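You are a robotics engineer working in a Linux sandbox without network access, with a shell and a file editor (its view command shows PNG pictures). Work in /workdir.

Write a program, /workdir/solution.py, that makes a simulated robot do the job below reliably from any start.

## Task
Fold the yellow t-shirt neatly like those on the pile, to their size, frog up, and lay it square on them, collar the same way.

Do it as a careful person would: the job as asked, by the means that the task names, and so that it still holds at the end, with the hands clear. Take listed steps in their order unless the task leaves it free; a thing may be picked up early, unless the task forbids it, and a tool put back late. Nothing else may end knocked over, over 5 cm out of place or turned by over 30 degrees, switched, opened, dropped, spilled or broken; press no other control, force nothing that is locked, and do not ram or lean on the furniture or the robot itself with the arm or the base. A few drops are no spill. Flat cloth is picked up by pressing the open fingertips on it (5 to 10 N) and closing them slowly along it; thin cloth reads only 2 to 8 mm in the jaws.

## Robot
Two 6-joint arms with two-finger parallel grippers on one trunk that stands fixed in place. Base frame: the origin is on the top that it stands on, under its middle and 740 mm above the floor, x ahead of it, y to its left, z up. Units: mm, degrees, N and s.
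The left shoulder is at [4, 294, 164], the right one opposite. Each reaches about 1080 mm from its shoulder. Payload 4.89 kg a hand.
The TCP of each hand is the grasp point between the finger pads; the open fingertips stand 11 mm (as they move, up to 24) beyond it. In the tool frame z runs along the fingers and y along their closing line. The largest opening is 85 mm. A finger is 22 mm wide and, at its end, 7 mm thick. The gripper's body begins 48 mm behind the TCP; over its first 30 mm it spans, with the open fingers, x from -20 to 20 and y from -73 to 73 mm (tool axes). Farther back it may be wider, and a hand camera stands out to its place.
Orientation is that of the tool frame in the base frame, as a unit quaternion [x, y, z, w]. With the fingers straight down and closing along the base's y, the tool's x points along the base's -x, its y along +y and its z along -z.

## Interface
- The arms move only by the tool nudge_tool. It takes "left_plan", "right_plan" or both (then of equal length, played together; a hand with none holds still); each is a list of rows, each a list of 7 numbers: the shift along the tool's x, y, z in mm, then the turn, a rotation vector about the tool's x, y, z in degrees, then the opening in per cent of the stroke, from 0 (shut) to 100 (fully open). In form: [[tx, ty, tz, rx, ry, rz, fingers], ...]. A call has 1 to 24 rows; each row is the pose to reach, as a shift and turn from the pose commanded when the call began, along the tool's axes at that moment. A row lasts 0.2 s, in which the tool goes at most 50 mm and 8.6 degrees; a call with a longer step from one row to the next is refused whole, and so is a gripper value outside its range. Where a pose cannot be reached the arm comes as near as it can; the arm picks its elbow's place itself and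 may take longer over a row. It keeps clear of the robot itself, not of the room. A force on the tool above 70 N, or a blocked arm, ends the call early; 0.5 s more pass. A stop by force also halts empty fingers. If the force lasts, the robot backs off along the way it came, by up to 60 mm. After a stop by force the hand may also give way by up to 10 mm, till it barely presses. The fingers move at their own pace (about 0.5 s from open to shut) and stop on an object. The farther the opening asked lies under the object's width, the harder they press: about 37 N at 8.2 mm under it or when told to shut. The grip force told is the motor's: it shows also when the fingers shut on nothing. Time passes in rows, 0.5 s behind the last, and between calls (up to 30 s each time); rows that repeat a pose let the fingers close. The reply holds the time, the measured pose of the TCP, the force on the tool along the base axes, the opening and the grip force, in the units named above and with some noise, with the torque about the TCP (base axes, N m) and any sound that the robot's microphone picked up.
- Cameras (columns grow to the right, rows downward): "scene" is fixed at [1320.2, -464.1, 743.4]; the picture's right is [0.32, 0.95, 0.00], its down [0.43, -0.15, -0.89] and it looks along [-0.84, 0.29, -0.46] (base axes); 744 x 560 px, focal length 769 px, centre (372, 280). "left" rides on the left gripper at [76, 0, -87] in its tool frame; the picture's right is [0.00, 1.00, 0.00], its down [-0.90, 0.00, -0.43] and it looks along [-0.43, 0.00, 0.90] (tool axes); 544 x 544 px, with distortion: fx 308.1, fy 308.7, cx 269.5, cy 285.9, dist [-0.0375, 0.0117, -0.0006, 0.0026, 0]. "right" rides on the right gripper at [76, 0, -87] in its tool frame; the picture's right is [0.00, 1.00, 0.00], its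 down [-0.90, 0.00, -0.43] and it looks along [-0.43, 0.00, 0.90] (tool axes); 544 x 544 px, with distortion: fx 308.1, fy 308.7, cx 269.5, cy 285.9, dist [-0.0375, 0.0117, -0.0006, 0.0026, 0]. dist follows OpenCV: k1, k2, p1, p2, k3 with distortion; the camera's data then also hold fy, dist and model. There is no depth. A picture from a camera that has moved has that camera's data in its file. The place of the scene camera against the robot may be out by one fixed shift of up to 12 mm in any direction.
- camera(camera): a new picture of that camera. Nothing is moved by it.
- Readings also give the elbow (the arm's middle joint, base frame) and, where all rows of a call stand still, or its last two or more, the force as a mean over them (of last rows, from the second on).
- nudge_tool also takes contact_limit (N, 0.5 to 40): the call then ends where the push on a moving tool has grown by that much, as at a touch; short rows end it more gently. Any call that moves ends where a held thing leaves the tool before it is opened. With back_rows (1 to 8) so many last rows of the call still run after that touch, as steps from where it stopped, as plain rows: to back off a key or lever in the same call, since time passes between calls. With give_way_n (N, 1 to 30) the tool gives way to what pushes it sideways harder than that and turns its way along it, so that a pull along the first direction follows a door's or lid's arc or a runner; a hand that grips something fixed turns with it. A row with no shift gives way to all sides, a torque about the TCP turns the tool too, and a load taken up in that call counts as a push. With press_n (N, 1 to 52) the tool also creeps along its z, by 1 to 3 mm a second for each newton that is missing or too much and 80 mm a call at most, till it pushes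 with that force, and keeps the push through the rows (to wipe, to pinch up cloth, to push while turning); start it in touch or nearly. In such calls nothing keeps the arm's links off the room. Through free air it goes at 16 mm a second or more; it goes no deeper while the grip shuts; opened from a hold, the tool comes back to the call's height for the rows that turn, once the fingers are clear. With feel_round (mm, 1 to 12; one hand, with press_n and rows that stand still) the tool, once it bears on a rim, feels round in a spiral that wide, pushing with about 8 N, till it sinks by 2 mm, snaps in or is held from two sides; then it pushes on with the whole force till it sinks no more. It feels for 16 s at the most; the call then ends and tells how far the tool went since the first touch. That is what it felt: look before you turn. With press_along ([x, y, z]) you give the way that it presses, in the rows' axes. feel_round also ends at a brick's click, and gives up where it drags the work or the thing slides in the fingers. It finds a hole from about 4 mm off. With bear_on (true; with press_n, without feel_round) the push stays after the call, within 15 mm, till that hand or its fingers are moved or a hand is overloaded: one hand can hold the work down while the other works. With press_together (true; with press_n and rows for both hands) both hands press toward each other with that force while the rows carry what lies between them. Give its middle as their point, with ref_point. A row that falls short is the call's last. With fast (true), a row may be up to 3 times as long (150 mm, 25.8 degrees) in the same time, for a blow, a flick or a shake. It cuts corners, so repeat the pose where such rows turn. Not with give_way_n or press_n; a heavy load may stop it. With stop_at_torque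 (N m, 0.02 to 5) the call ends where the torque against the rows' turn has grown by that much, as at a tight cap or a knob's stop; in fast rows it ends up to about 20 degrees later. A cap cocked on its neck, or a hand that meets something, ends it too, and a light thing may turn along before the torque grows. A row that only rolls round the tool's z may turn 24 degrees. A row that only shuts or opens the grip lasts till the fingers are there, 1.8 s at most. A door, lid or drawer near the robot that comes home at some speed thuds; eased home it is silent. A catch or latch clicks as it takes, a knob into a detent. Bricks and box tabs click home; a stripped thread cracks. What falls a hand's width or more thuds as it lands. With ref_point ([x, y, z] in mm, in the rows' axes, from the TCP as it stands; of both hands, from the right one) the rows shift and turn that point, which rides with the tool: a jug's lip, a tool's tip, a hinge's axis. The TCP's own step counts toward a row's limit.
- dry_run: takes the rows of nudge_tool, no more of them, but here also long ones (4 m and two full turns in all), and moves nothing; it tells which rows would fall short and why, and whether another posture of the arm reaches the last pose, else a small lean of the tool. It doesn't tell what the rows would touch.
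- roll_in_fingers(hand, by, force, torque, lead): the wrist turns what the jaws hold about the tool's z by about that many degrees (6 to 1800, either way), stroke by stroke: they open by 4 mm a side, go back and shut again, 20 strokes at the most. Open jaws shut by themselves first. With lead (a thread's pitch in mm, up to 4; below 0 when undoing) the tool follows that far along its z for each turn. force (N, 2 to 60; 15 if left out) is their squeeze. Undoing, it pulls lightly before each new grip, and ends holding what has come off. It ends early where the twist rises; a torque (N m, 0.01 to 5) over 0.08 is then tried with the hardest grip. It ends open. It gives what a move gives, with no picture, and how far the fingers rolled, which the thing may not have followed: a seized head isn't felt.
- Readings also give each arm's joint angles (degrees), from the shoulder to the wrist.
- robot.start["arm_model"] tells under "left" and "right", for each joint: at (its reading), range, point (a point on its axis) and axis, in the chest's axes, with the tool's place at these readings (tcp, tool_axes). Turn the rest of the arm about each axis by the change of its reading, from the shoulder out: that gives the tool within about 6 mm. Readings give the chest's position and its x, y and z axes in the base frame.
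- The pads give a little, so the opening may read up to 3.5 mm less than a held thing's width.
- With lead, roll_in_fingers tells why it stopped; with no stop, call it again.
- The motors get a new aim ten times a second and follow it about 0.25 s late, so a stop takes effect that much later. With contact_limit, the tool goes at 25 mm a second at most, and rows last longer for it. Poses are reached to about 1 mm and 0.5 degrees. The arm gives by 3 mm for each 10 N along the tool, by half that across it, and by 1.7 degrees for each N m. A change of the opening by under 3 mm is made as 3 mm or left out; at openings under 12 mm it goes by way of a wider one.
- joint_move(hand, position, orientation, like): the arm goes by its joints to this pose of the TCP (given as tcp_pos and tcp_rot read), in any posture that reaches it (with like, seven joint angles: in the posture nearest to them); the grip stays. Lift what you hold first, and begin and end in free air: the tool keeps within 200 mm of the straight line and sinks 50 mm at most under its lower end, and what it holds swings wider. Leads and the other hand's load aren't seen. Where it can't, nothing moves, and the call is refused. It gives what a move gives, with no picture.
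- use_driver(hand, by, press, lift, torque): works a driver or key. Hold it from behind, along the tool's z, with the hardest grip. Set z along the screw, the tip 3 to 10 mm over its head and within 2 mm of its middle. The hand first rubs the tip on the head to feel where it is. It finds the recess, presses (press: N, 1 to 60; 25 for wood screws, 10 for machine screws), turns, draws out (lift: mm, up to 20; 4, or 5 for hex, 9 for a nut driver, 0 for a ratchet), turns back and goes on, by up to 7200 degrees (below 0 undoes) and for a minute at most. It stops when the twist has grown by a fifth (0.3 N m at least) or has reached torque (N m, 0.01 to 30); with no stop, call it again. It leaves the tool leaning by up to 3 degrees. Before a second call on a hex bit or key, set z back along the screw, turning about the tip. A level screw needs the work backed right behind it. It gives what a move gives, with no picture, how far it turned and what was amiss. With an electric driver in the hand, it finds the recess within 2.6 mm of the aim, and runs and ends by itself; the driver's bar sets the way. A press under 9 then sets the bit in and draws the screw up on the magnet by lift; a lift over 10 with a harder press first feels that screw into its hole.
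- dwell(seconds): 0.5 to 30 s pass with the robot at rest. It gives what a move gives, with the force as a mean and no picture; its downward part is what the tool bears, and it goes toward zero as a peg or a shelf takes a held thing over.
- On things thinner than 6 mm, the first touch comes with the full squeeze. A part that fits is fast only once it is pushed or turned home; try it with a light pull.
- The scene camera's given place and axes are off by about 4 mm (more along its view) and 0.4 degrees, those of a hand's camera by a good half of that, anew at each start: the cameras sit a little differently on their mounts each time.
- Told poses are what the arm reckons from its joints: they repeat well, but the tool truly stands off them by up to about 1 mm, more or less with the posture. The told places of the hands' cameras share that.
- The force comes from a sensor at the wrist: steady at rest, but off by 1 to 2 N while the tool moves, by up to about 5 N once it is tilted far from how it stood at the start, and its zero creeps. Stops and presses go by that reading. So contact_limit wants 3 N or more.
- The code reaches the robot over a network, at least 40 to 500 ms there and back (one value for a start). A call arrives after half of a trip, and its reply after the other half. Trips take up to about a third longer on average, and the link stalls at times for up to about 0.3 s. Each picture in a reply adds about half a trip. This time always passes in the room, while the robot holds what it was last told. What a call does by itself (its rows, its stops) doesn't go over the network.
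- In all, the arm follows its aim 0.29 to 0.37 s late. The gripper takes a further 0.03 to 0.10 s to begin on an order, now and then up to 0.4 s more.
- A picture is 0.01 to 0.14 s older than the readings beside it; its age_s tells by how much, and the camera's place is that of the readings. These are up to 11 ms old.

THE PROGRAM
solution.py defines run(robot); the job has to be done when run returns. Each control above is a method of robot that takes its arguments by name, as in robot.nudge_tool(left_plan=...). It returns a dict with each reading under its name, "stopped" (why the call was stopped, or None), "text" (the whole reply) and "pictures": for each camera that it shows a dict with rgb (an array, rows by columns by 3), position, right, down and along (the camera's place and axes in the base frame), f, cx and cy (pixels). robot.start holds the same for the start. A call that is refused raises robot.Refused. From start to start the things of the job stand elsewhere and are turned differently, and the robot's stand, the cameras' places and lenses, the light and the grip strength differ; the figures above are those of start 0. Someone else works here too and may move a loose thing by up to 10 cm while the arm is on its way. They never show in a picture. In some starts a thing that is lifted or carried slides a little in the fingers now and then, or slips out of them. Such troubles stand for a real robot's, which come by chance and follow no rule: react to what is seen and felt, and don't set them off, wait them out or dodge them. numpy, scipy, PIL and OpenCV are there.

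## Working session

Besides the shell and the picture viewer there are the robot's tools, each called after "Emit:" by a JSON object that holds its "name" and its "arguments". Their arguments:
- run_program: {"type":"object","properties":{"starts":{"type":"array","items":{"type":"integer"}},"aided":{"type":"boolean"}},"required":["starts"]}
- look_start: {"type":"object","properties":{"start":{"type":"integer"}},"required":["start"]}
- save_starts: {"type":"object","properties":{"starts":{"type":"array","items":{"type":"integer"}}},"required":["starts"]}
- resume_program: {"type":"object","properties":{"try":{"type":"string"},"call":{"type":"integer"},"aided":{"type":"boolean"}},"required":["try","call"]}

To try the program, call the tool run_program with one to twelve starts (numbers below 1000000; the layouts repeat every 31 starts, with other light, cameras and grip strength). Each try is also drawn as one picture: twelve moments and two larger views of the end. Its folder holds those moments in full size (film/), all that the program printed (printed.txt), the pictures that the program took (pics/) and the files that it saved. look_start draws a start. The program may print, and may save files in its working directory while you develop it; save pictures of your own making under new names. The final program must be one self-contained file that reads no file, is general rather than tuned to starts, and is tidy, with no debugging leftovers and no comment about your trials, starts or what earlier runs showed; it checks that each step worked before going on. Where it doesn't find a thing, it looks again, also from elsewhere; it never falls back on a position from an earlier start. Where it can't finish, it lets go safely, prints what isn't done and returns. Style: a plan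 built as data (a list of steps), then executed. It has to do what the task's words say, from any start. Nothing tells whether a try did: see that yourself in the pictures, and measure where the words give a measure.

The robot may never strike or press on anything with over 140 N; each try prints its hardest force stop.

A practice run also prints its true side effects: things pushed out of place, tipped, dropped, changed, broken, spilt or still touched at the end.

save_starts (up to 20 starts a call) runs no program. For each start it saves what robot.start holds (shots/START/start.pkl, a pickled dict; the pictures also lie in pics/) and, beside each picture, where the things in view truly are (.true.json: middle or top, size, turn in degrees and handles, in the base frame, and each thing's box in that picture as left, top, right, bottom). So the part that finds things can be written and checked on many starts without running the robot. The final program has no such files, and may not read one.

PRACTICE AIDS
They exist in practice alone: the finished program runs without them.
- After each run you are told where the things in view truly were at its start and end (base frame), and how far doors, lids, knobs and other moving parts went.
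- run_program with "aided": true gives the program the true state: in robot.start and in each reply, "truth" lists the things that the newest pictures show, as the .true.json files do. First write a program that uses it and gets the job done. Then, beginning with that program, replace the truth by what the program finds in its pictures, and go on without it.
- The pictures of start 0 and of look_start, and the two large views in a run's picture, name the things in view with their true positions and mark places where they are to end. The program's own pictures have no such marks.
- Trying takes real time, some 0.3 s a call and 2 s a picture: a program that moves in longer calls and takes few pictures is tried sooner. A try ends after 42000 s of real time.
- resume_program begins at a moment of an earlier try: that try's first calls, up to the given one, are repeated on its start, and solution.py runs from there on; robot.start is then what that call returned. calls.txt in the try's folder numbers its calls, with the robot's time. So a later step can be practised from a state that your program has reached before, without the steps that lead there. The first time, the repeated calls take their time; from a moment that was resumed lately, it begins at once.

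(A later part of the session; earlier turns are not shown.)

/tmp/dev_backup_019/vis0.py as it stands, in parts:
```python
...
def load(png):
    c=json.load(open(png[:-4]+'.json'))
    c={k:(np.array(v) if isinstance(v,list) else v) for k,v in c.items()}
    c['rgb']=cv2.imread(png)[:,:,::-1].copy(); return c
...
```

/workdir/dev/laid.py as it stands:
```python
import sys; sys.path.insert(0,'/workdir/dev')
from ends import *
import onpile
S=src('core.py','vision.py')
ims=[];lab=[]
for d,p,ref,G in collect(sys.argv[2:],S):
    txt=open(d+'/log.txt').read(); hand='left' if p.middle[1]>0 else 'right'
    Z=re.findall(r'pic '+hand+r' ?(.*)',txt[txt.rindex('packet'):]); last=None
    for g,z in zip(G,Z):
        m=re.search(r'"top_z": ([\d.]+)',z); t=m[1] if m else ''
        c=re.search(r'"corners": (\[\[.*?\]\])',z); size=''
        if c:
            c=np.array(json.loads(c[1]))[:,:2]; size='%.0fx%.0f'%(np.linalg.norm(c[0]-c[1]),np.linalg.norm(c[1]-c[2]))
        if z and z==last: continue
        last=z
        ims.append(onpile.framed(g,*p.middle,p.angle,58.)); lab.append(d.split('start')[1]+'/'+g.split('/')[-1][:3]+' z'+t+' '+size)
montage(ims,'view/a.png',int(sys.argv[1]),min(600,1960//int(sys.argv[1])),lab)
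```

View /workdir/view/a.png

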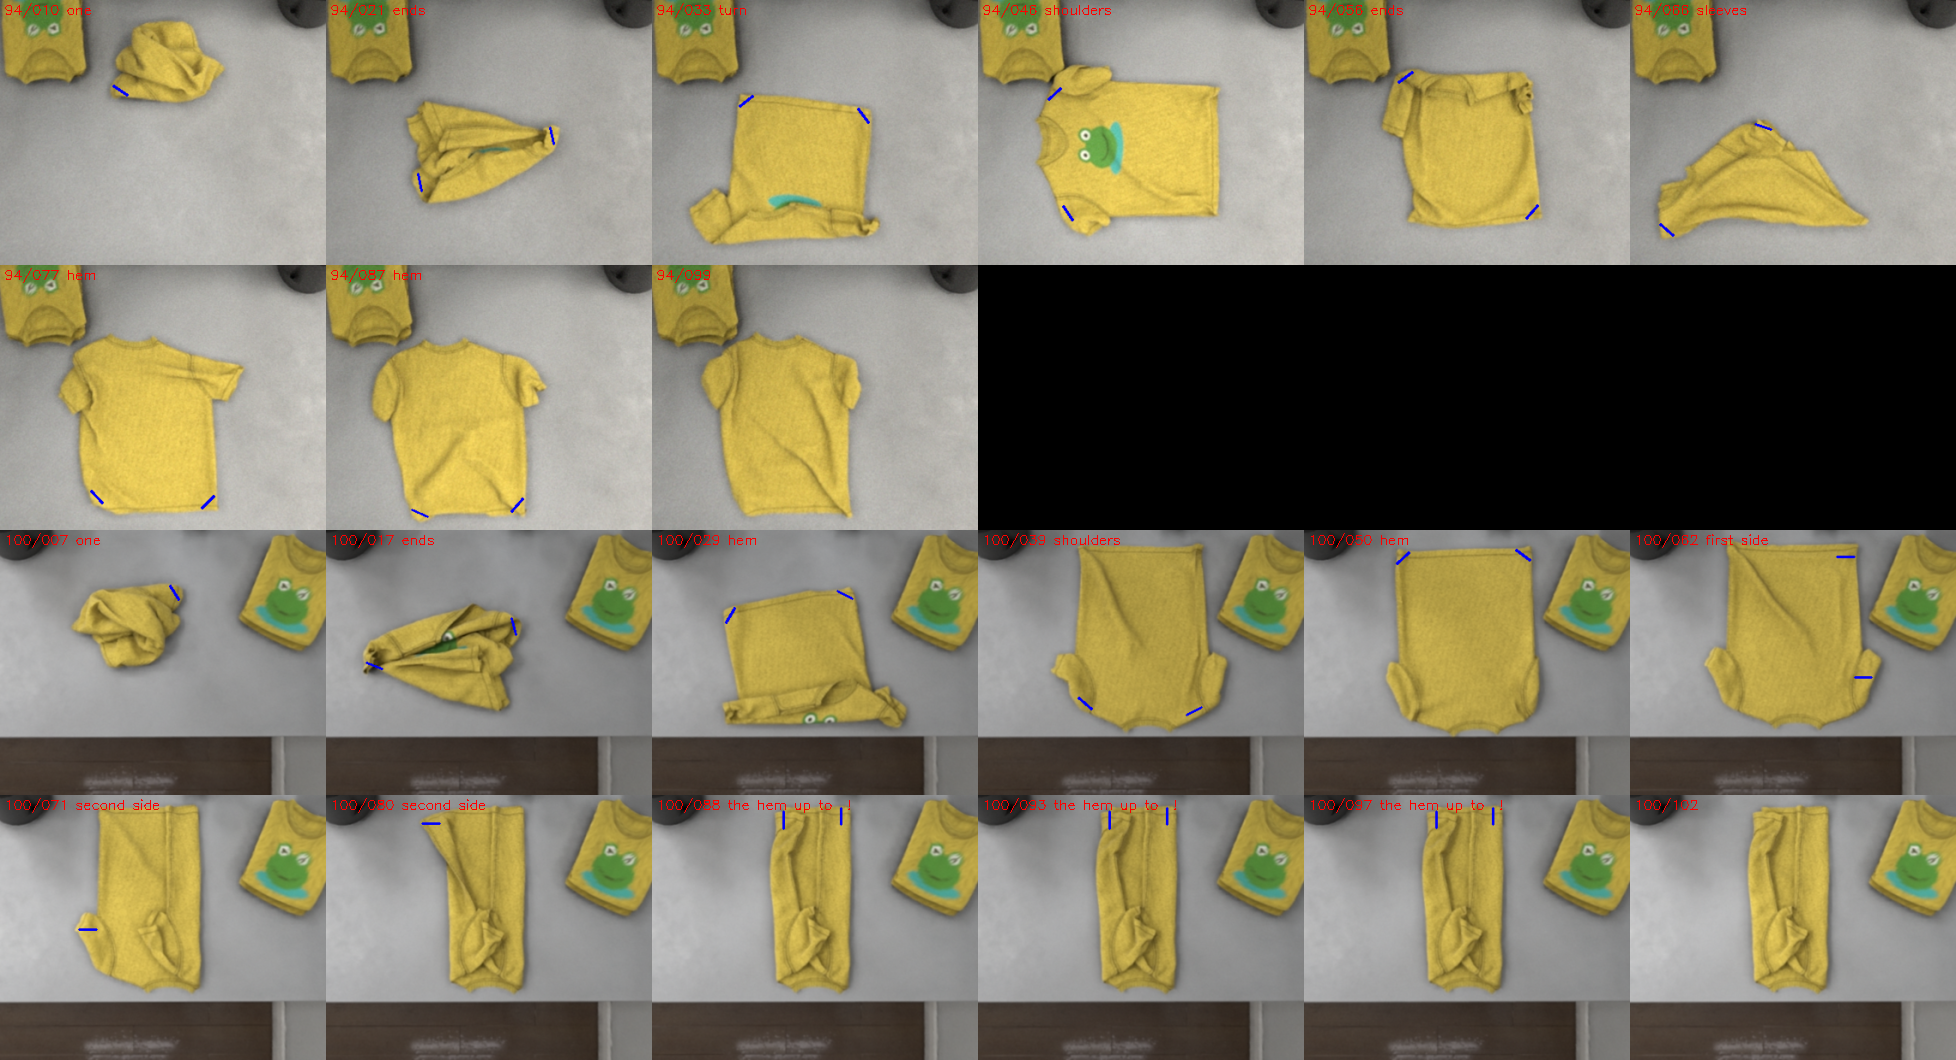

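```bash
cd /workdir; cat runs/019_start96/log.txt | cut -c1-170 | head -150
```

```text
wall 1798474950.9050367
STEP find the pile
#1 t=1.9 (+1.9) real=6 rows=6  
      left tip [450.5 239.9 437.9] yaw 0 lean [11.5  0.2] F [0.0, 0.0, -0.3] w 85.2 gf 0.1
      right tip [ 450.7 -240.   437.8] yaw 0 lean [11.9  0.1] F [-0.2, -0.2, -0.1] w 85.2 gf 0.0
#2 pic left {"centre": [345.0, -120.0, 26.0], "corners": [[242.0, -33.0, 8.0], [315.0, -231.0, 8.0], [458.0, -151.0, 5.0], [405.0, -39.0, 31.0]], "top_z": 73.0, "own_corn
#3 pic right {"centre": [345.0, -120.0, 26.0], "corners": [[242.0, -33.0, 8.0], [315.0, -231.0, 8.0], [458.0, -151.0, 5.0], [405.0, -39.0, 31.0]], "top_z": 73.0, "own_cor
pile Box(middle=array([343. , 297.4]), angle=161.50669024043984, length=214.0, width=182.0) edge 641.0 Space(side={'left': 550.0, 'right': 620.0}, front=2000.0)
layout 3 variant {'release': 1, 'heights': (16, 13, 11, 10, 10)}
#4 t=3.8 (+1.9) real=6 rows=4  
      left tip [415.6 297.4 397.7] yaw 0 lean [11.7  0.1] F [0.7, -0.7, -0.4] w 85.2 gf 0.0
      right tip [ 491.2 -150.   543. ] yaw 0 lean [11.7  0. ] F [-0.6, -0.6, 0.6] w 85.2 gf 0.1
#5 pic left {"centre": [345.0, -120.0, 26.0], "corners": [[242.0, -33.0, 8.0], [315.0, -231.0, 8.0], [458.0, -151.0, 5.0], [405.0, -39.0, 31.0]], "top_z": 73.0, "own_corn
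#6 pic right {"centre": [345.0, -120.0, 26.0], "corners": [[242.0, -33.0, 8.0], [315.0, -231.0, 8.0], [458.0, -151.0, 5.0], [405.0, -39.0, 31.0]], "top_z": 73.0, "own_cor
STEP spread the shirt face down
MOVE one
place [380. -90.] -90.0
take 1 room 10 {'right': (array([253.3, -37.7]), -39)}
#7 t=8.2 (+4.4) real=42 rows=14  
      left tip [400.5 420.3 269.5] yaw -0 lean [-9.1 -9.2] F [-0.1, -0.7, -0.6] w 85.2 gf 0.2
      right tip [253.3 -37.7   9.9] yaw -39 lean [-0.1  0.3] F [-0.2, -0.1, 0.5] w 32.1 gf 0.1
#8 t=14.6 (+6.4) real=406 rows=4 {'press_n': 7.0} 
      right tip [254.7 -37.2   4.1] yaw -39 lean [-0.4  0. ] F [-0.6, 0.9, 7.7] w 3.9 gf 10.0
#9 t=19.1 (+4.5) real=272 rows=18  
      left tip [399.7 419.6 269.1] yaw 0 lean [-9.2 -9.1] F [0.0, -1.2, 0.5] w 85.2 gf 0.1
      right tip [379.2 113.8 440.2] yaw -84 lean [-0.1 -0.2] F [0.1, 0.2, -0.2] w 3.6 gf 9.2
#10 t=23.6 (+4.5) real=288 rows=18  
      left tip [400.2 420.3 270. ] yaw 0 lean [-9.2 -9.1] F [0.1, -1.1, -0.2] w 85.2 gf 0.1
      right tip [ 379.4 -299.3   79.4] yaw -84 lean [-0.2  0.2] F [0.4, -0.2, -0.3] w 25.5 gf 0.0
#11 t=26.7 (+3.1) real=33 rows=12  
      left tip [414.2 298.3 397.9] yaw -0 lean [11.8 -0.3] F [0.1, -1.2, -0.4] w 85.2 gf 0.1
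      right tip [ 491.8 -149.9  543.9] yaw 0 lean [11.7 -0.2] F [-0.2, -0.9, -0.7] w 85.2 gf 0.0
#12 pic left {"centre": [391.0, -123.0, 15.0], "corners": [[369.0, -321.0, 12.0], [406.0, -318.0, 16.0], [460.0, 39.0, 5.0], [324.0, 41.0, 11.0]], "top_z": 49.0, "own_cor
#13 pic right {"centre": [391.0, -123.0, 15.0], "corners": [[369.0, -321.0, 12.0], [406.0, -318.0, 16.0], [460.0, 39.0, 5.0], [324.0, 41.0, 11.0]], "top_z": 49.0, "own_co
STEP spread the shirt face down
body None off inf hem None ends (array([ 378., -334.]), array([352.,  64.])) face up True
MOVE ends
place [430.  -0.] 0.0
take 1 room 14 {'right': (array([ 380.5, -312.1]), 83), 'left': (array([342.2,  46.6]), -82)}
#14 t=32.4 (+5.7) real=51 rows=14  
      left tip [342.   46.7   7.3] yaw -83 lean [-0.2 -0.1] F [1.0, -0.2, 1.6] w 32.4 gf 0.0
      right tip [ 380.4 -312.7    6.8] yaw 84 lean [0.  0.2] F [0.0, -0.1, 2.4] w 32.4 gf 0.1
#15 t=38.6 (+6.2) real=538 rows=4 {'press_n': 7.0} 
      left tip [343.2  46.5   4.3] yaw -82 lean [-0.3  0.4] F [1.3, 1.0, 8.0] w 3.6 gf 39.0
      right tip [ 381.3 -312.5    5.8] yaw 84 lean [-0.4 -0.2] F [-0.2, 0.0, 7.6] w 6.3 gf 16.4
#16 t=41.8 (+3.2) real=211 rows=12  
      left tip [211.2 180.  363.4] yaw -86 lean [17.9  9.2] F [1.3, -0.7, 0.1] w 3.6 gf 38.7
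      right tip [ 226.4 -179.5  360.2] yaw 80 lean [-0.4  0.1] F [0.2, 0.1, -0.6] w 6.0 gf 15.3
#17 t=44.0 (+2.2) real=141 rows=8 {'contact_limit': 3.5} 
      left tip [211.7 213.7 363.4] yaw -86 lean [18.   9.2] F [0.9, -3.5, -0.3] w 3.6 gf 39.0
      right tip [ 228.9 -213.9  360.3] yaw 80 lean [-0.  -0.3] F [0.4, 3.1, 0.2] w 6.3 gf 15.0
span 358.7933894160272 gained 65.35923841438563
#18 t=48.4 (+4.4) real=227 rows=17  
      left tip [596.7 212.3  80.9] yaw -86 lean [0.1 0.1] F [0.4, -0.2, -0.1] w 26.4 gf 0.1
      right tip [ 614.2 -212.3   79.7] yaw 80 lean [0.  0.2] F [0.4, -0.2, -0.4] w 26.4 gf 0.1
#19 t=51.7 (+3.3) real=30 rows=12  
      left tip [414.2 299.1 397.3] yaw -0 lean [12.  -0.2] F [-0.6, -0.6, 0.5] w 85.2 gf 0.1
      right tip [ 490.6 -150.   542.9] yaw 0 lean [12.  -0.1] F [0.2, -0.4, 0.0] w 84.9 gf 0.1
#20 pic left {"centre": [520.0, -24.0, 7.0], "corners": [[377.0, 157.0, 2.0], [326.0, -148.0, 9.0], [630.0, -227.0, 17.0], [634.0, 157.0, 3.0]], "top_z": 32.0, "own_corne
#21 pic right {"centre": [520.0, -24.0, 7.0], "corners": [[377.0, 157.0, 2.0], [326.0, -148.0, 9.0], [630.0, -227.0, 17.0], [634.0, 157.0, 3.0]], "top_z": 32.0, "own_corn
STEP spread the shirt face down
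body Box(middle=array([481.1, -10.2]), angle=np.float64(-8.011914453239317), length=np.float64(290.2358836062451), width=np.float64(314.9689591497008)) off 11 hem (array(
MOVE hem
place [420. -30.] 0.0
take 1 room 12 {'left': (array([382.9, 148.7]), -56), 'right': (array([ 336.3, -131.1]), 37)}
#22 t=57.7 (+6.0) real=32 rows=13  
      left tip [383.3 148.8   6.4] yaw -57 lean [-0.1 -0.1] F [0.8, 0.0, 0.7] w 32.4 gf 0.1
      right tip [ 336.5 -131.6    7.5] yaw 37 lean [-0.   0.1] F [-0.1, 0.1, 0.4] w 32.4 gf 0.0
#23 t=64.0 (+6.3) real=286 rows=4 {'press_n': 7.0} 
      left tip [383.8 148.1   2. ] yaw -57 lean [-0.1  0.2] F [-0.1, -0.9, 6.5] w 3.6 gf 5.5
      right tip [ 337.4 -131.2    2.7] yaw 37 lean [-0.2 -0.2] F [0.3, 1.9, 7.9] w 3.3 gf 39.0
#24 t=68.3 (+4.3) real=182 rows=17  
      left tip [620.4 106.6 404.7] yaw -47 lean [-0.2 -0.2] F [0.3, -1.0, 0.2] w 3.3 gf 3.9
      right tip [ 621.8 -166.6  404.2] yaw 47 lean [ 0.2 -0.2] F [0.7, 0.4, -0.3] w 3.3 gf 39.4
#25 t=72.5 (+4.2) real=144 rows=17  
      left tip [191.8 106.8  82.3] yaw -47 lean [ 8.7 -8.9] F [-0.5, -1.4, -1.1] w 26.1 gf 0.0
      right tip [ 192.5 -166.1   80.5] yaw 47 lean [ 0.2 -0.2] F [0.0, 0.1, -0.4] w 26.4 gf 0.0
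#26 t=75.9 (+3.4) real=10 rows=12  
      left tip [414.5 298.4 397.8] yaw -0 lean [11.9  0.1] F [0.0, -0.8, 0.3] w 85.2 gf 0.1
      right tip [ 491.9 -149.7  543.2] yaw -0 lean [11.9 -0. ] F [-0.1, -0.3, -0.5] w 84.9 gf 0.1
#27 pic left {"centre": [426.0, -30.0, 5.0], "corners": [[196.0, 121.0, 8.0], [200.0, -185.0, 4.0], [556.0, -223.0, 4.0], [536.0, 205.0, 10.0]], "top_z": 34.0, "own_corne
#28 pic right {"centre": [426.0, -30.0, 5.0], "corners": [[196.0, 121.0, 8.0], [200.0, -185.0, 4.0], [556.0, -223.0, 4.0], [536.0, 205.0, 10.0]], "top_z": 34.0, "own_corn
flat? Box(middle=array([408.6, -23.8]), angle=np.float64(1.5484835765862366), length=np.float64(424.5458878737102), width=np.float64(313.17425526670473)) off 8.0 sleeves 
STEP fold in the first side
take 1 room 18 {'left': (array([221.9, 101.7]), 2), 'right': (array([510.4, 182.5]), 2)}
#29 t=80.9 (+5.0) real=32 rows=15  
      left tip [221.6 101.5   7.4] yaw 2 lean [5. 5.] F [1.1, -0.3, 2.1] w 32.4 gf 0.1
      right tip [509.4 182.    6.2] yaw 2 lean [-0.1  5.2] F [0.4, 0.0, 0.5] w 32.1 gf 0.1
#30 t=87.2 (+6.3) real=289 rows=4 {'press_n': 7.0} 
      left tip [221.9 100.7   3.6] yaw 2 lean [4.7 5.1] F [0.6, 1.3, 7.3] w 2.4 gf 39.3
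      right tip [510.1 183.1   3.8] yaw 2 lean [-0.3  4.9] F [-0.1, 0.2, 7.3] w 3.3 gf 11.3
#31 t=90.5 (+3.3) real=144 rows=13  
      left tip [225.  -19.7  93.2] yaw 1 lean [  0.9 -34.8] F [-3.3, -1.1, -3.0] w 26.1 gf 0.0
      right tip [516.3 -62.   91.1] yaw 1 lean [  1. -35.] F [0.2, 0.8, -1.7] w 26.1 gf 0.0
#32 t=93.6 (+3.1) real=44 rows=12  
      left tip [224.5 -30.1  90.9] yaw 1 lean [  0.9 -34.8] F [-3.9, -2.0, -3.2] w 26.1 gf 0.1
      right tip [517.3 -71.4  90.3] yaw 1 lean [  1. -35.] F [0.3, 0.5, -2.0] w 26.1 gf 0.1
#33 t=96.7 (+3.1) real=9 rows=11  
      left tip [414.8 299.  398. ] yaw -0 lean [11.9  0.2] F [-0.7, -0.7, 0.4] w 85.2 gf 0.0
      right tip [ 491.7 -149.6  544. ] yaw -0 lean [11.7 -0.1] F [-0.3, 0.0, -0.1] w 85.2 gf 0.0
#34 pic left {"centre": [424.0, -53.0, 6.0], "corners": [[197.0, 56.0, 2.0], [202.0, -186.0, 4.0], [556.0, -219.0, 3.0], [600.0, 72.0, 12.0]], "top_z": 33.0, "own_corners
#35 pic right {"centre": [424.0, -53.0, 6.0], "corners": [[197.0, 56.0, 2.0], [202.0, -186.0, 4.0], [556.0, -219.0, 3.0], [600.0, 72.0, 12.0]], "top_z": 33.0, "own_corner
profile 1 [2. 4. 5. 7. 6. 8. 7. 7. 8. 8. 7. 7. 8. 8. 7. 8. 8. 9. 9. 8.]
STEP fold in the second side
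take 1 room 15 {'left': (array([ 225.7, -159.3]), 2), 'right': (array([ 517.3, -217.5]), 2)}
#36 t=101.6 (+4.9) real=27 rows=15  
      left tip [ 225.6 -159.5    7.1] yaw 2 lean [ 0.2 -5. ] F [-0.8, -0.7, 0.6] w 31.5 gf 0.1
      right tip [ 516.8 -217.6    5.9] yaw 1 lean [ 0.1 -5. ] F [0.8, 0.2, -0.2] w 32.1 gf 0.0
#37 t=107.8 (+6.2) real=316 rows=4 {'press_n': 7.0} 
      left tip [ 226.1 -159.6    2.8] yaw 2 lean [-0. -5.] F [0.9, 0.5, 7.6] w 3.9 gf 7.2
      right tip [ 517.6 -216.8    4.3] yaw 1 lean [ 0.2 -5.2] F [-0.5, 1.2, 7.0] w 6.0 gf 8.3
#38 t=111.2 (+3.4) real=136 rows=13  
      left tip [221.8 -37.1  65.7] yaw 2 lean [-1.3 37.4] F [3.7, 1.7, 3.7] w 26.4 gf 0.0
      right tip [509.4  11.8  72.3] yaw 2 lean [-1.3 46.5] F [0.1, -0.5, -0.7] w 25.5 gf 0.0
#39 t=114.4 (+3.2) real=59 rows=13  
      left tip [222.4 -27.1  90.4] yaw 2 lean [-0.9 34.8] F [2.4, 2.2, 2.7] w 26.4 gf 0.0
      right tip [511.8  21.9  96.2] yaw 2 lean [-1.1 34.7] F [0.4, -0.3, -0.8] w 25.5 gf 0.0
#40 t=118.2 (+3.8) real=14 rows=11  
      left tip [414.5 298.8 406.3] yaw -0 lean [11.7  9.2] F [-0.3, -0.4, 0.9] w 85.2 gf 0.1
      right tip [ 491.9 -148.9  543.4] yaw 0 lean [12.   0.1] F [-0.1, 0.0, -0.5] w 85.2 gf 0.1
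#41 pic left {"centre": [422.0, -26.0, 8.0], "corners": [[195.0, 46.0, 2.0], [211.0, -115.0, 2.0], [602.0, -110.0, 8.0], [598.0, 67.0, 13.0]], "top_z": 36.0, "own_corners
#42 pic right {"centre": [422.0, -26.0, 8.0], "corners": [[195.0, 46.0, 2.0], [211.0, -115.0, 2.0], [602.0, -110.0, 8.0], [598.0, 67.0, 13.0]], "top_z": 36.0, "own_corner
profile -1 [-8. -6. -5. -4. -4. -3. -1. -0.  0.  1. -1. -0. -2. -1. -1. -2. -1. -1. -0. -0.]
STEP fold the hem up to the shoulders
hem sides (np.float64(83.04509672983892), np.float64(-83.00237414581204))
take 1 room 12 {'left': (array([206.3,  34.8]), -88), 'right': (array([217.7, -93. ]), 92)}
#43 t=124.1 (+5.9) real=44 rows=16  
      left tip [206.3  34.6  11.2] yaw -89 lean [-5.  -5.1] F [0.4, 0.1, 0.5] w 32.4 gf 0.0
      right tip [217.2 -93.5  13.1] yaw 91 lean [ -4.5 -15.3] F [0.2, 1.0, -0.6] w 31.5 gf 0.0
#44 t=130.4 (+6.3) real=270 rows=4 {'press_n': 7.0} 
      left tip [207.5  34.5   4.5] yaw -89 lean [-5.1 -4.9] F [-0.2, -0.4, 5.4] w 4.5 gf 10.7
      right tip [218.9 -90.6   5.6] yaw 91 lean [ -5.3 -15.3] F [1.0, 0.1, 7.5] w 3.9 gf 38.8
#45 t=133.1 (+2.7) real=107 rows=10  
      left tip [443.   41.5 140.3] yaw -89 lean [41.5  1.2] F [-1.4, -0.9, -0.2] w 3.9 gf 7.9
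      right tip [443.1 -88.2 136.5] yaw 91 lean [41.8 -7.8] F [-1.4, -0.3, -1.2] w 3.6 gf 38.3
#46 t=135.6 (+2.5) real=98 rows=9  
      left tip [591.2  45.1 105. ] yaw -88 lean [43.8  0.8] F [-0.8, 0.3, -1.5] w 26.1 gf 0.0
      right tip [586.5 -82.5 106.1] yaw 91 lean [43.6 -8.2] F [-0.6, -1.0, -1.4] w 26.4 gf 0.1
#47 t=139.1 (+3.5) real=11 rows=14  
      left tip [414.5 298.  397.8] yaw -0 lean [11.8  0.3] F [0.8, -0.1, 0.3] w 84.9 gf 0.0
      right tip [ 491.6 -150.5  543.2] yaw -0 lean [11.8  0.2] F [0.0, 0.3, -1.5] w 84.9 gf 0.0
#48 pic left {"centre": [494.0, -27.0, 13.0], "corners": [[394.0, 57.0, 5.0], [404.0, -123.0, 10.0], [607.0, -104.0, 4.0], [594.0, 69.0, 12.0]], "top_z": 44.0, "own_corne
#49 pic right {"centre": [494.0, -27.0, 13.0], "corners": [[394.0, 57.0, 5.0], [404.0, -123.0, 10.0], [607.0, -104.0, 4.0], [594.0, 69.0, 12.0]], "top_z": 44.0, "own_corn
halved -18.783575924734937 212.75422365298456 [ 1. -1. -2. -1.  0.  0.  3.  5.  5.  7.  6.  5.  5.  1. -0. -1. -1. -3.]
STEP turn the shirt over onto the pile
packet -18.783575924734937 212.75422365298456 -0.07479756784026392 148.53779957771954 56.0
take 1 room 7 {'left': (array([566. ,  46.4]), -88), 'right': (array([569.6, -85.6]), 92)}
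#50 t=145.4 (+6.3) real=66 rows=15  
      left tip [566.4  45.6  10.5] yaw -88 lean [5.9 5.1] F [1.1, -0.5, 1.2] w 55.5 gf 0.0
      right tip [569.5 -85.6  10.1] yaw 92 lean [ 6.1 -4.9] F [-0.3, 0.1, -0.3] w 55.2 gf 0.2
```

```bash
cd /workdir; python3 dev/laid.py 6 'runs/019*'; cp view/a.png view/b.png; ls runs/019_start93/film; cat runs/019_start93/printed.txt | tail -20
```

```text
00_0s.png
01_12s.png
02_36s.png
03_51s.png
04_63s.png
05_86s.png
06_101s.png
07_123s.png
08_137s.png
09_158s.png
10_195s.png
11_219s.png
The shirt lies folded on the pile.
```

View /workdir/view/b.png

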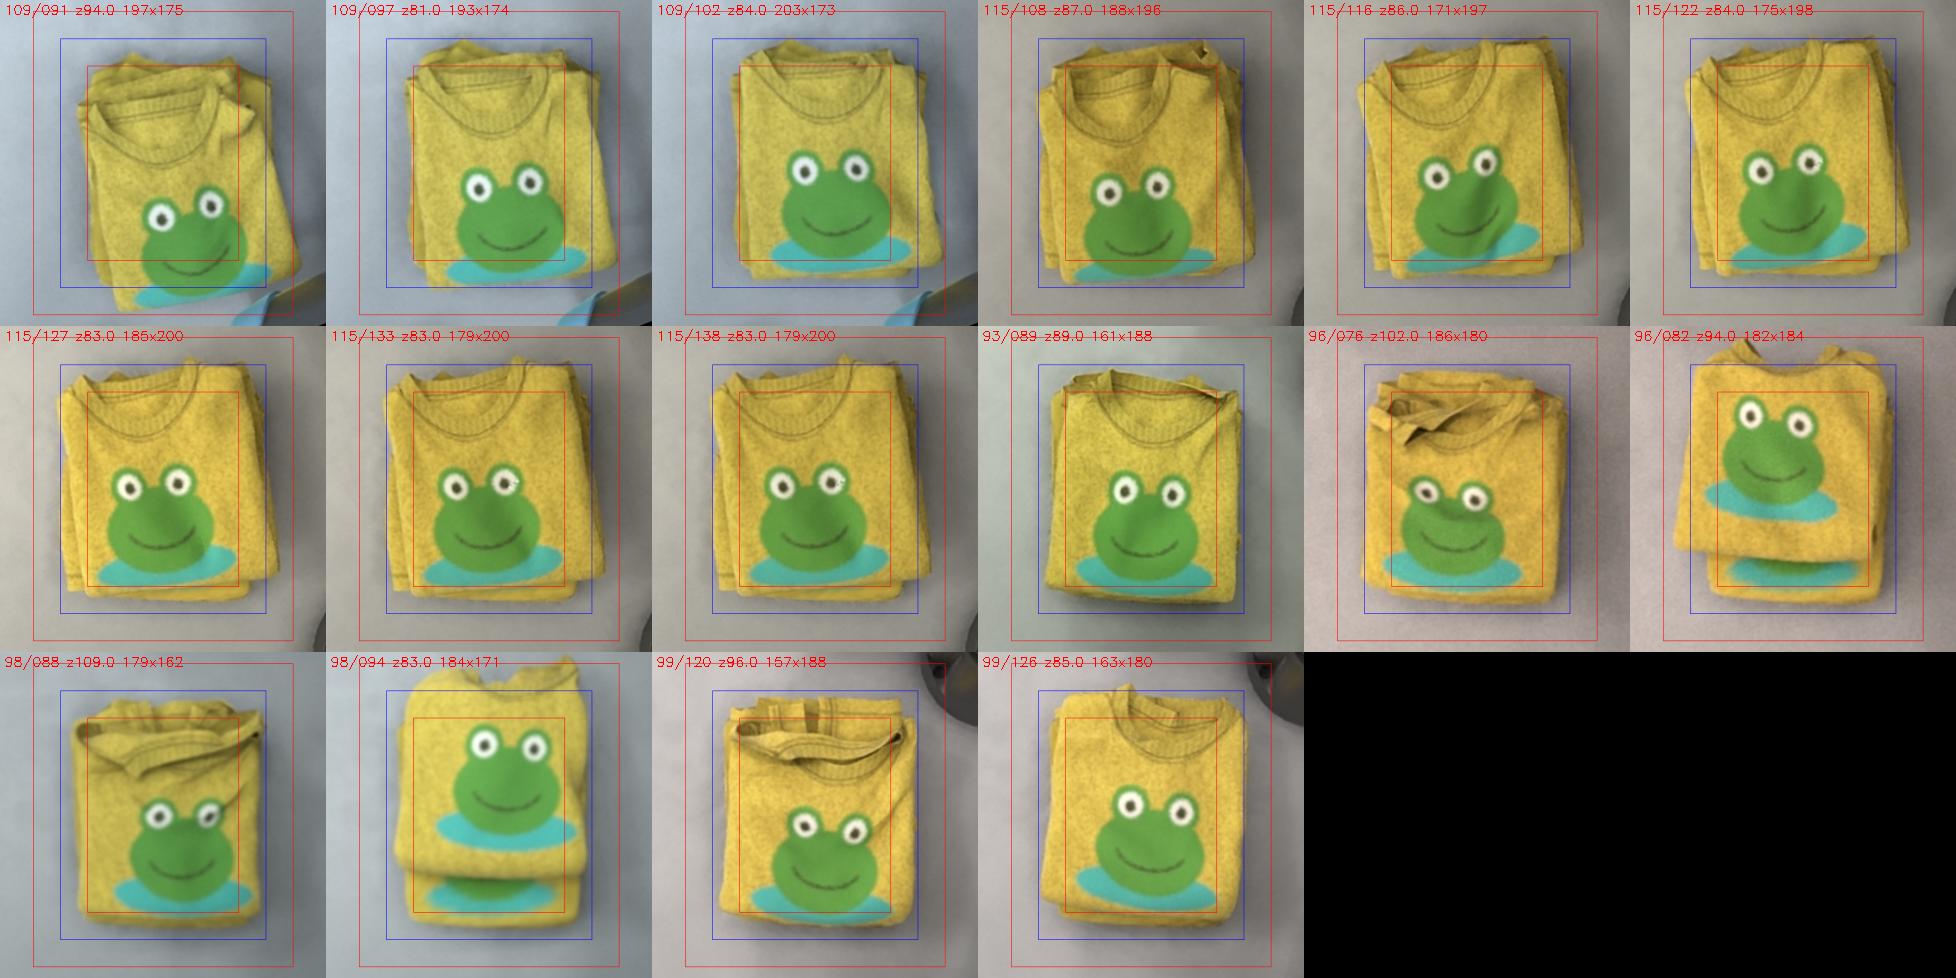

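View /workdir/runs/019_start93/film.png

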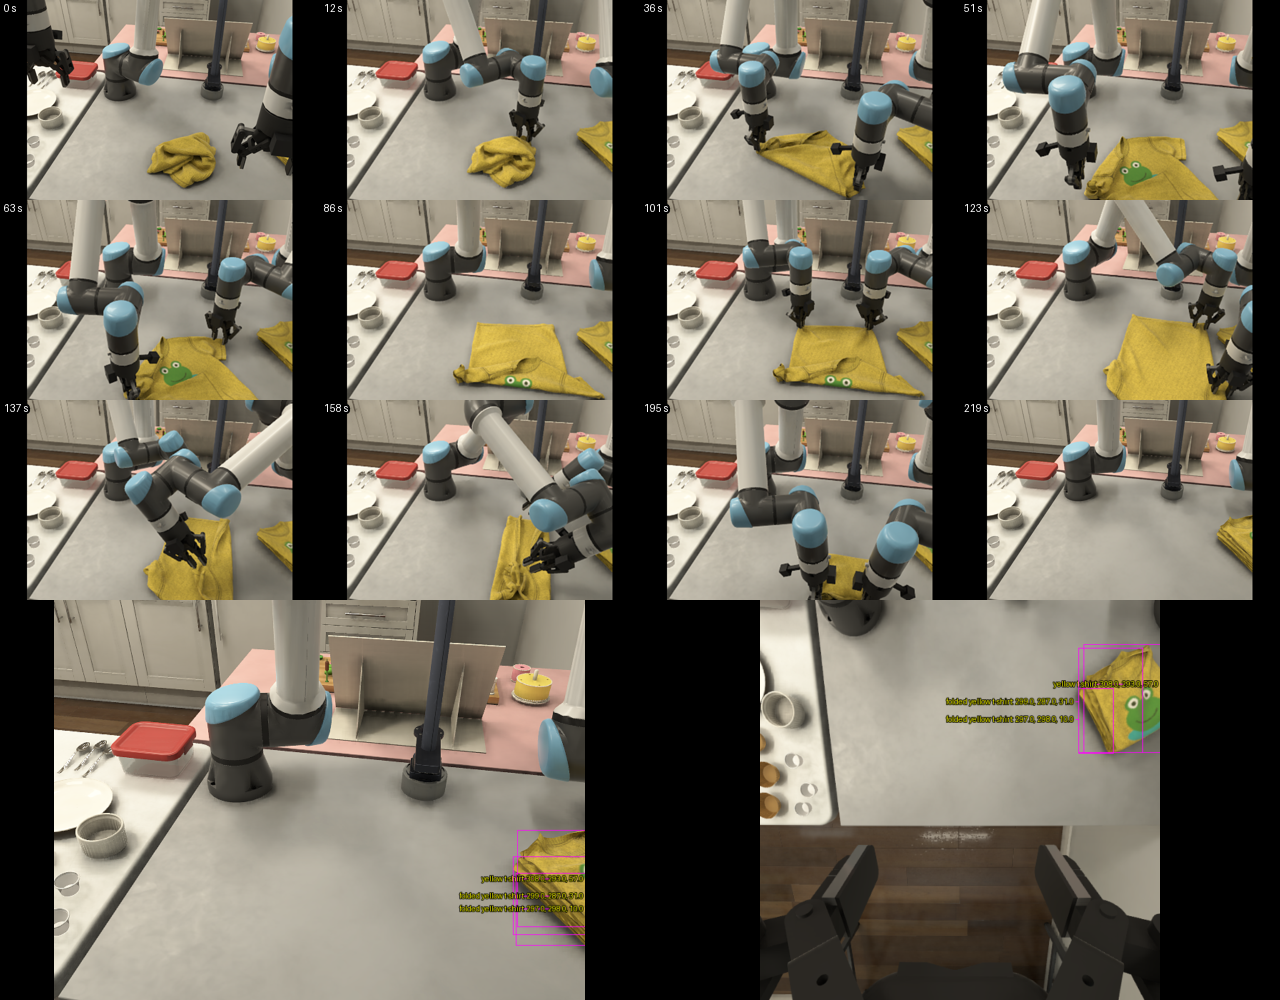

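```bash
cd /workdir; python3 dev/fake.py; python3 - <<'E'
import json,glob
for g in sorted(glob.glob('shots/3/pics/*.true.json')):
    for t in json.load(open(g))['things']:
        if 'shirt' in t['name']: print(g,t)
E
```

```text
0 (307, 285, 214) [414.0, -74.0, 26.0] 643
1 (163, -189, 1) [229.0, 79.0, 26.0] 700
2 None [210.0, 71.0, 26.0] 700
3 (342.0, 301.0, 160.0) [345.0, -120.0, 26.0] 643
4 (309.0, 293.0, 162.0) [410.0, -81.0, 26.0] 643
5 (372.0, 277.0, 175.0) [263.0, -110.0, 26.0] 600
6 (284, 313, 202) [366.0, -32.0, 26.0] 643
7 (212.0, 213.0, 155.0) [281.0, -149.0, 26.0] 545
8 (374.0, 317.0, 198.0) [418.0, -143.0, 26.0] 643
9 (462.0, 187.0, 180.0) [369.0, -109.0, 26.0] 643
10 (424.0, 325.0, 199.0) [388.0, -61.0, 26.0] 643
11 (403.0, 326.0, 196.0) [311.0, -60.0, 26.0] 643
12 (313.0, -224.0, 24.0) [249.0, 74.0, 26.0] 700
13 (428.0, 215.0, 212.0) [368.0, -141.0, 26.0] 643
14 (403.0, 187.0, 174.0) [295.0, -72.0, 26.0] 643
15 (285.0, -206.0, 27.0) [246.0, 119.0, 26.0] 700
16 (216.0, -214.0, -23.0) [223.0, 47.0, 26.0] 700
17 None [226.0, 77.0, 26.0] 700
18 (415.0, 320.0, 193.0) [405.0, -146.0, 26.0] 643
19 (380.0, 233.0, 160.0) [416.0, -54.0, 26.0] 643
20 (268.0, 255.0, 196.0) [231.0, -95.0, 26.0] 545
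21 (286, -324, -31) [293.0, 128.0, 26.0] 700
22 (323, -313, -31) [245.0, 144.0, 26.0] 700
23 (294.0, 189.0, 184.0) [414.0, -135.0, 26.0] 643
24 (254, -268, 8) [213.0, 144.0, 26.0] 700
25 (398.0, 250.0, 175.0) [376.0, -158.0, 26.0] 643
26 (330.0, 169.0, 203.0) [288.0, -64.0, 26.0] 545
27 (417.0, 209.0, 167.0) [417.0, -71.0, 26.0] 700
28 (435.0, 227.0, 163.0) [441.0, -152.0, 26.0] 700
29 (281.0, -239.0, -3.0) [239.0, 140.0, 26.0] 700
30 None [231.0, 51.0, 26.0] 700
shots/3/pics/000_left.true.json {'name': 'yellow t-shirt', 'centre': [345.0, -120.0, 26.0], 'corners': [[242.0, -33.0, 8.0], [315.0, -231.0, 8.0], [458.0, -152.0, 5.0], [405.0, -39.0, 31.0]], 'top_z': 73.0, 'own_corners': [[327.0, -114.0, 1.0], [363.0, -171.0, 1.0], [387.0, -206.0, 5.0], [276.0, -49.0, 1.0]], 'lies_open': 0.24, 'neck': [350.0, -235.0, 1.0], 'box': [-15, -2, 171, 120]}
shots/3/pics/000_left.true.json {'name': 'folded yellow t-shirt', 'centre': [342.0, 301.0, 31.0], 'size': [189.0, 229.0, 21.0], 'yaw': 70.0, 'tilt': 0, 'foot_top_z': [21.0, 42.0], 'box': [391, -3, 559, 128]}
shots/3/pics/000_left.true.json {'name': 'folded yellow t-shirt', 'centre': [348.0, 306.0, 10.0], 'size': [189.0, 229.0, 21.0], 'yaw': 68.0, 'tilt': 0, 'foot_top_z': [-2.0, 22.0], 'box': [384, -3, 514, 137]}
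shots/3/pics/000_right.true.json {'name': 'yellow t-shirt', 'centre': [345.0, -120.0, 26.0], 'corners': [[242.0, -33.0, 8.0], [315.0, -231.0, 8.0], [458.0, -152.0, 5.0], [405.0, -39.0, 31.0]], 'top_z': 73.0, 'own_corners': [[327.0, -114.0, 1.0], [363.0, -171.0, 1.0], [387.0, -206.0, 5.0], [276.0, -49.0, 1.0]], 'lies_open': 0.24, 'neck': [350.0, -235.0, 1.0], 'box': [310, -3, 548, 193]}
shots/3/pics/000_right.true.json {'name': 'folded yellow t-shirt', 'centre': [342.0, 301.0, 31.0], 'size': [189.0, 229.0, 21.0], 'yaw': 70.0, 'tilt': 0, 'foot_top_z': [21.0, 42.0]}
shots/3/pics/000_right.true.json {'name': 'folded yellow t-shirt', 'centre': [348.0, 306.0, 10.0], 'size': [189.0, 229.0, 21.0], 'yaw': 68.0, 'tilt': 0, 'foot_top_z': [-2.0, 22.0]}
shots/3/pics/000_scene.true.json {'name': 'yellow t-shirt', 'centre': [345.0, -120.0, 26.0], 'corners': [[242.0, -33.0, 8.0], [315.0, -231.0, 8.0], [458.0, -152.0, 5.0], [405.0, -39.0, 31.0]], 'top_z': 73.0, 'own_corners': [[327.0, -114.0, 1.0], [363.0, -171.0, 1.0], [387.0, -206.0, 5.0], [276.0, -49.0, 1.0]], 'lies_open': 0.24, 'neck': [350.0, -235.0, 1.0], 'box': [236, 390, 464, 555]}
shots/3/pics/000_scene.true.json {'name': 'folded yellow t-shirt', 'centre': [342.0, 301.0, 31.0], 'size': [189.0, 229.0, 21.0], 'yaw': 70.0, 'tilt': 0, 'foot_top_z': [21.0, 42.0], 'box': [675, 377, 744, 524]}
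shots/3/pics/000_scene.true.json {'name': 'folded yellow t-shirt', 'centre': [348.0, 306.0, 10.0], 'size': [189.0, 229.0, 21.0], 'yaw': 68.0, 'tilt': 0, 'foot_top_z': [-2.0, 22.0], 'box': [675, 478, 744, 544]}
```

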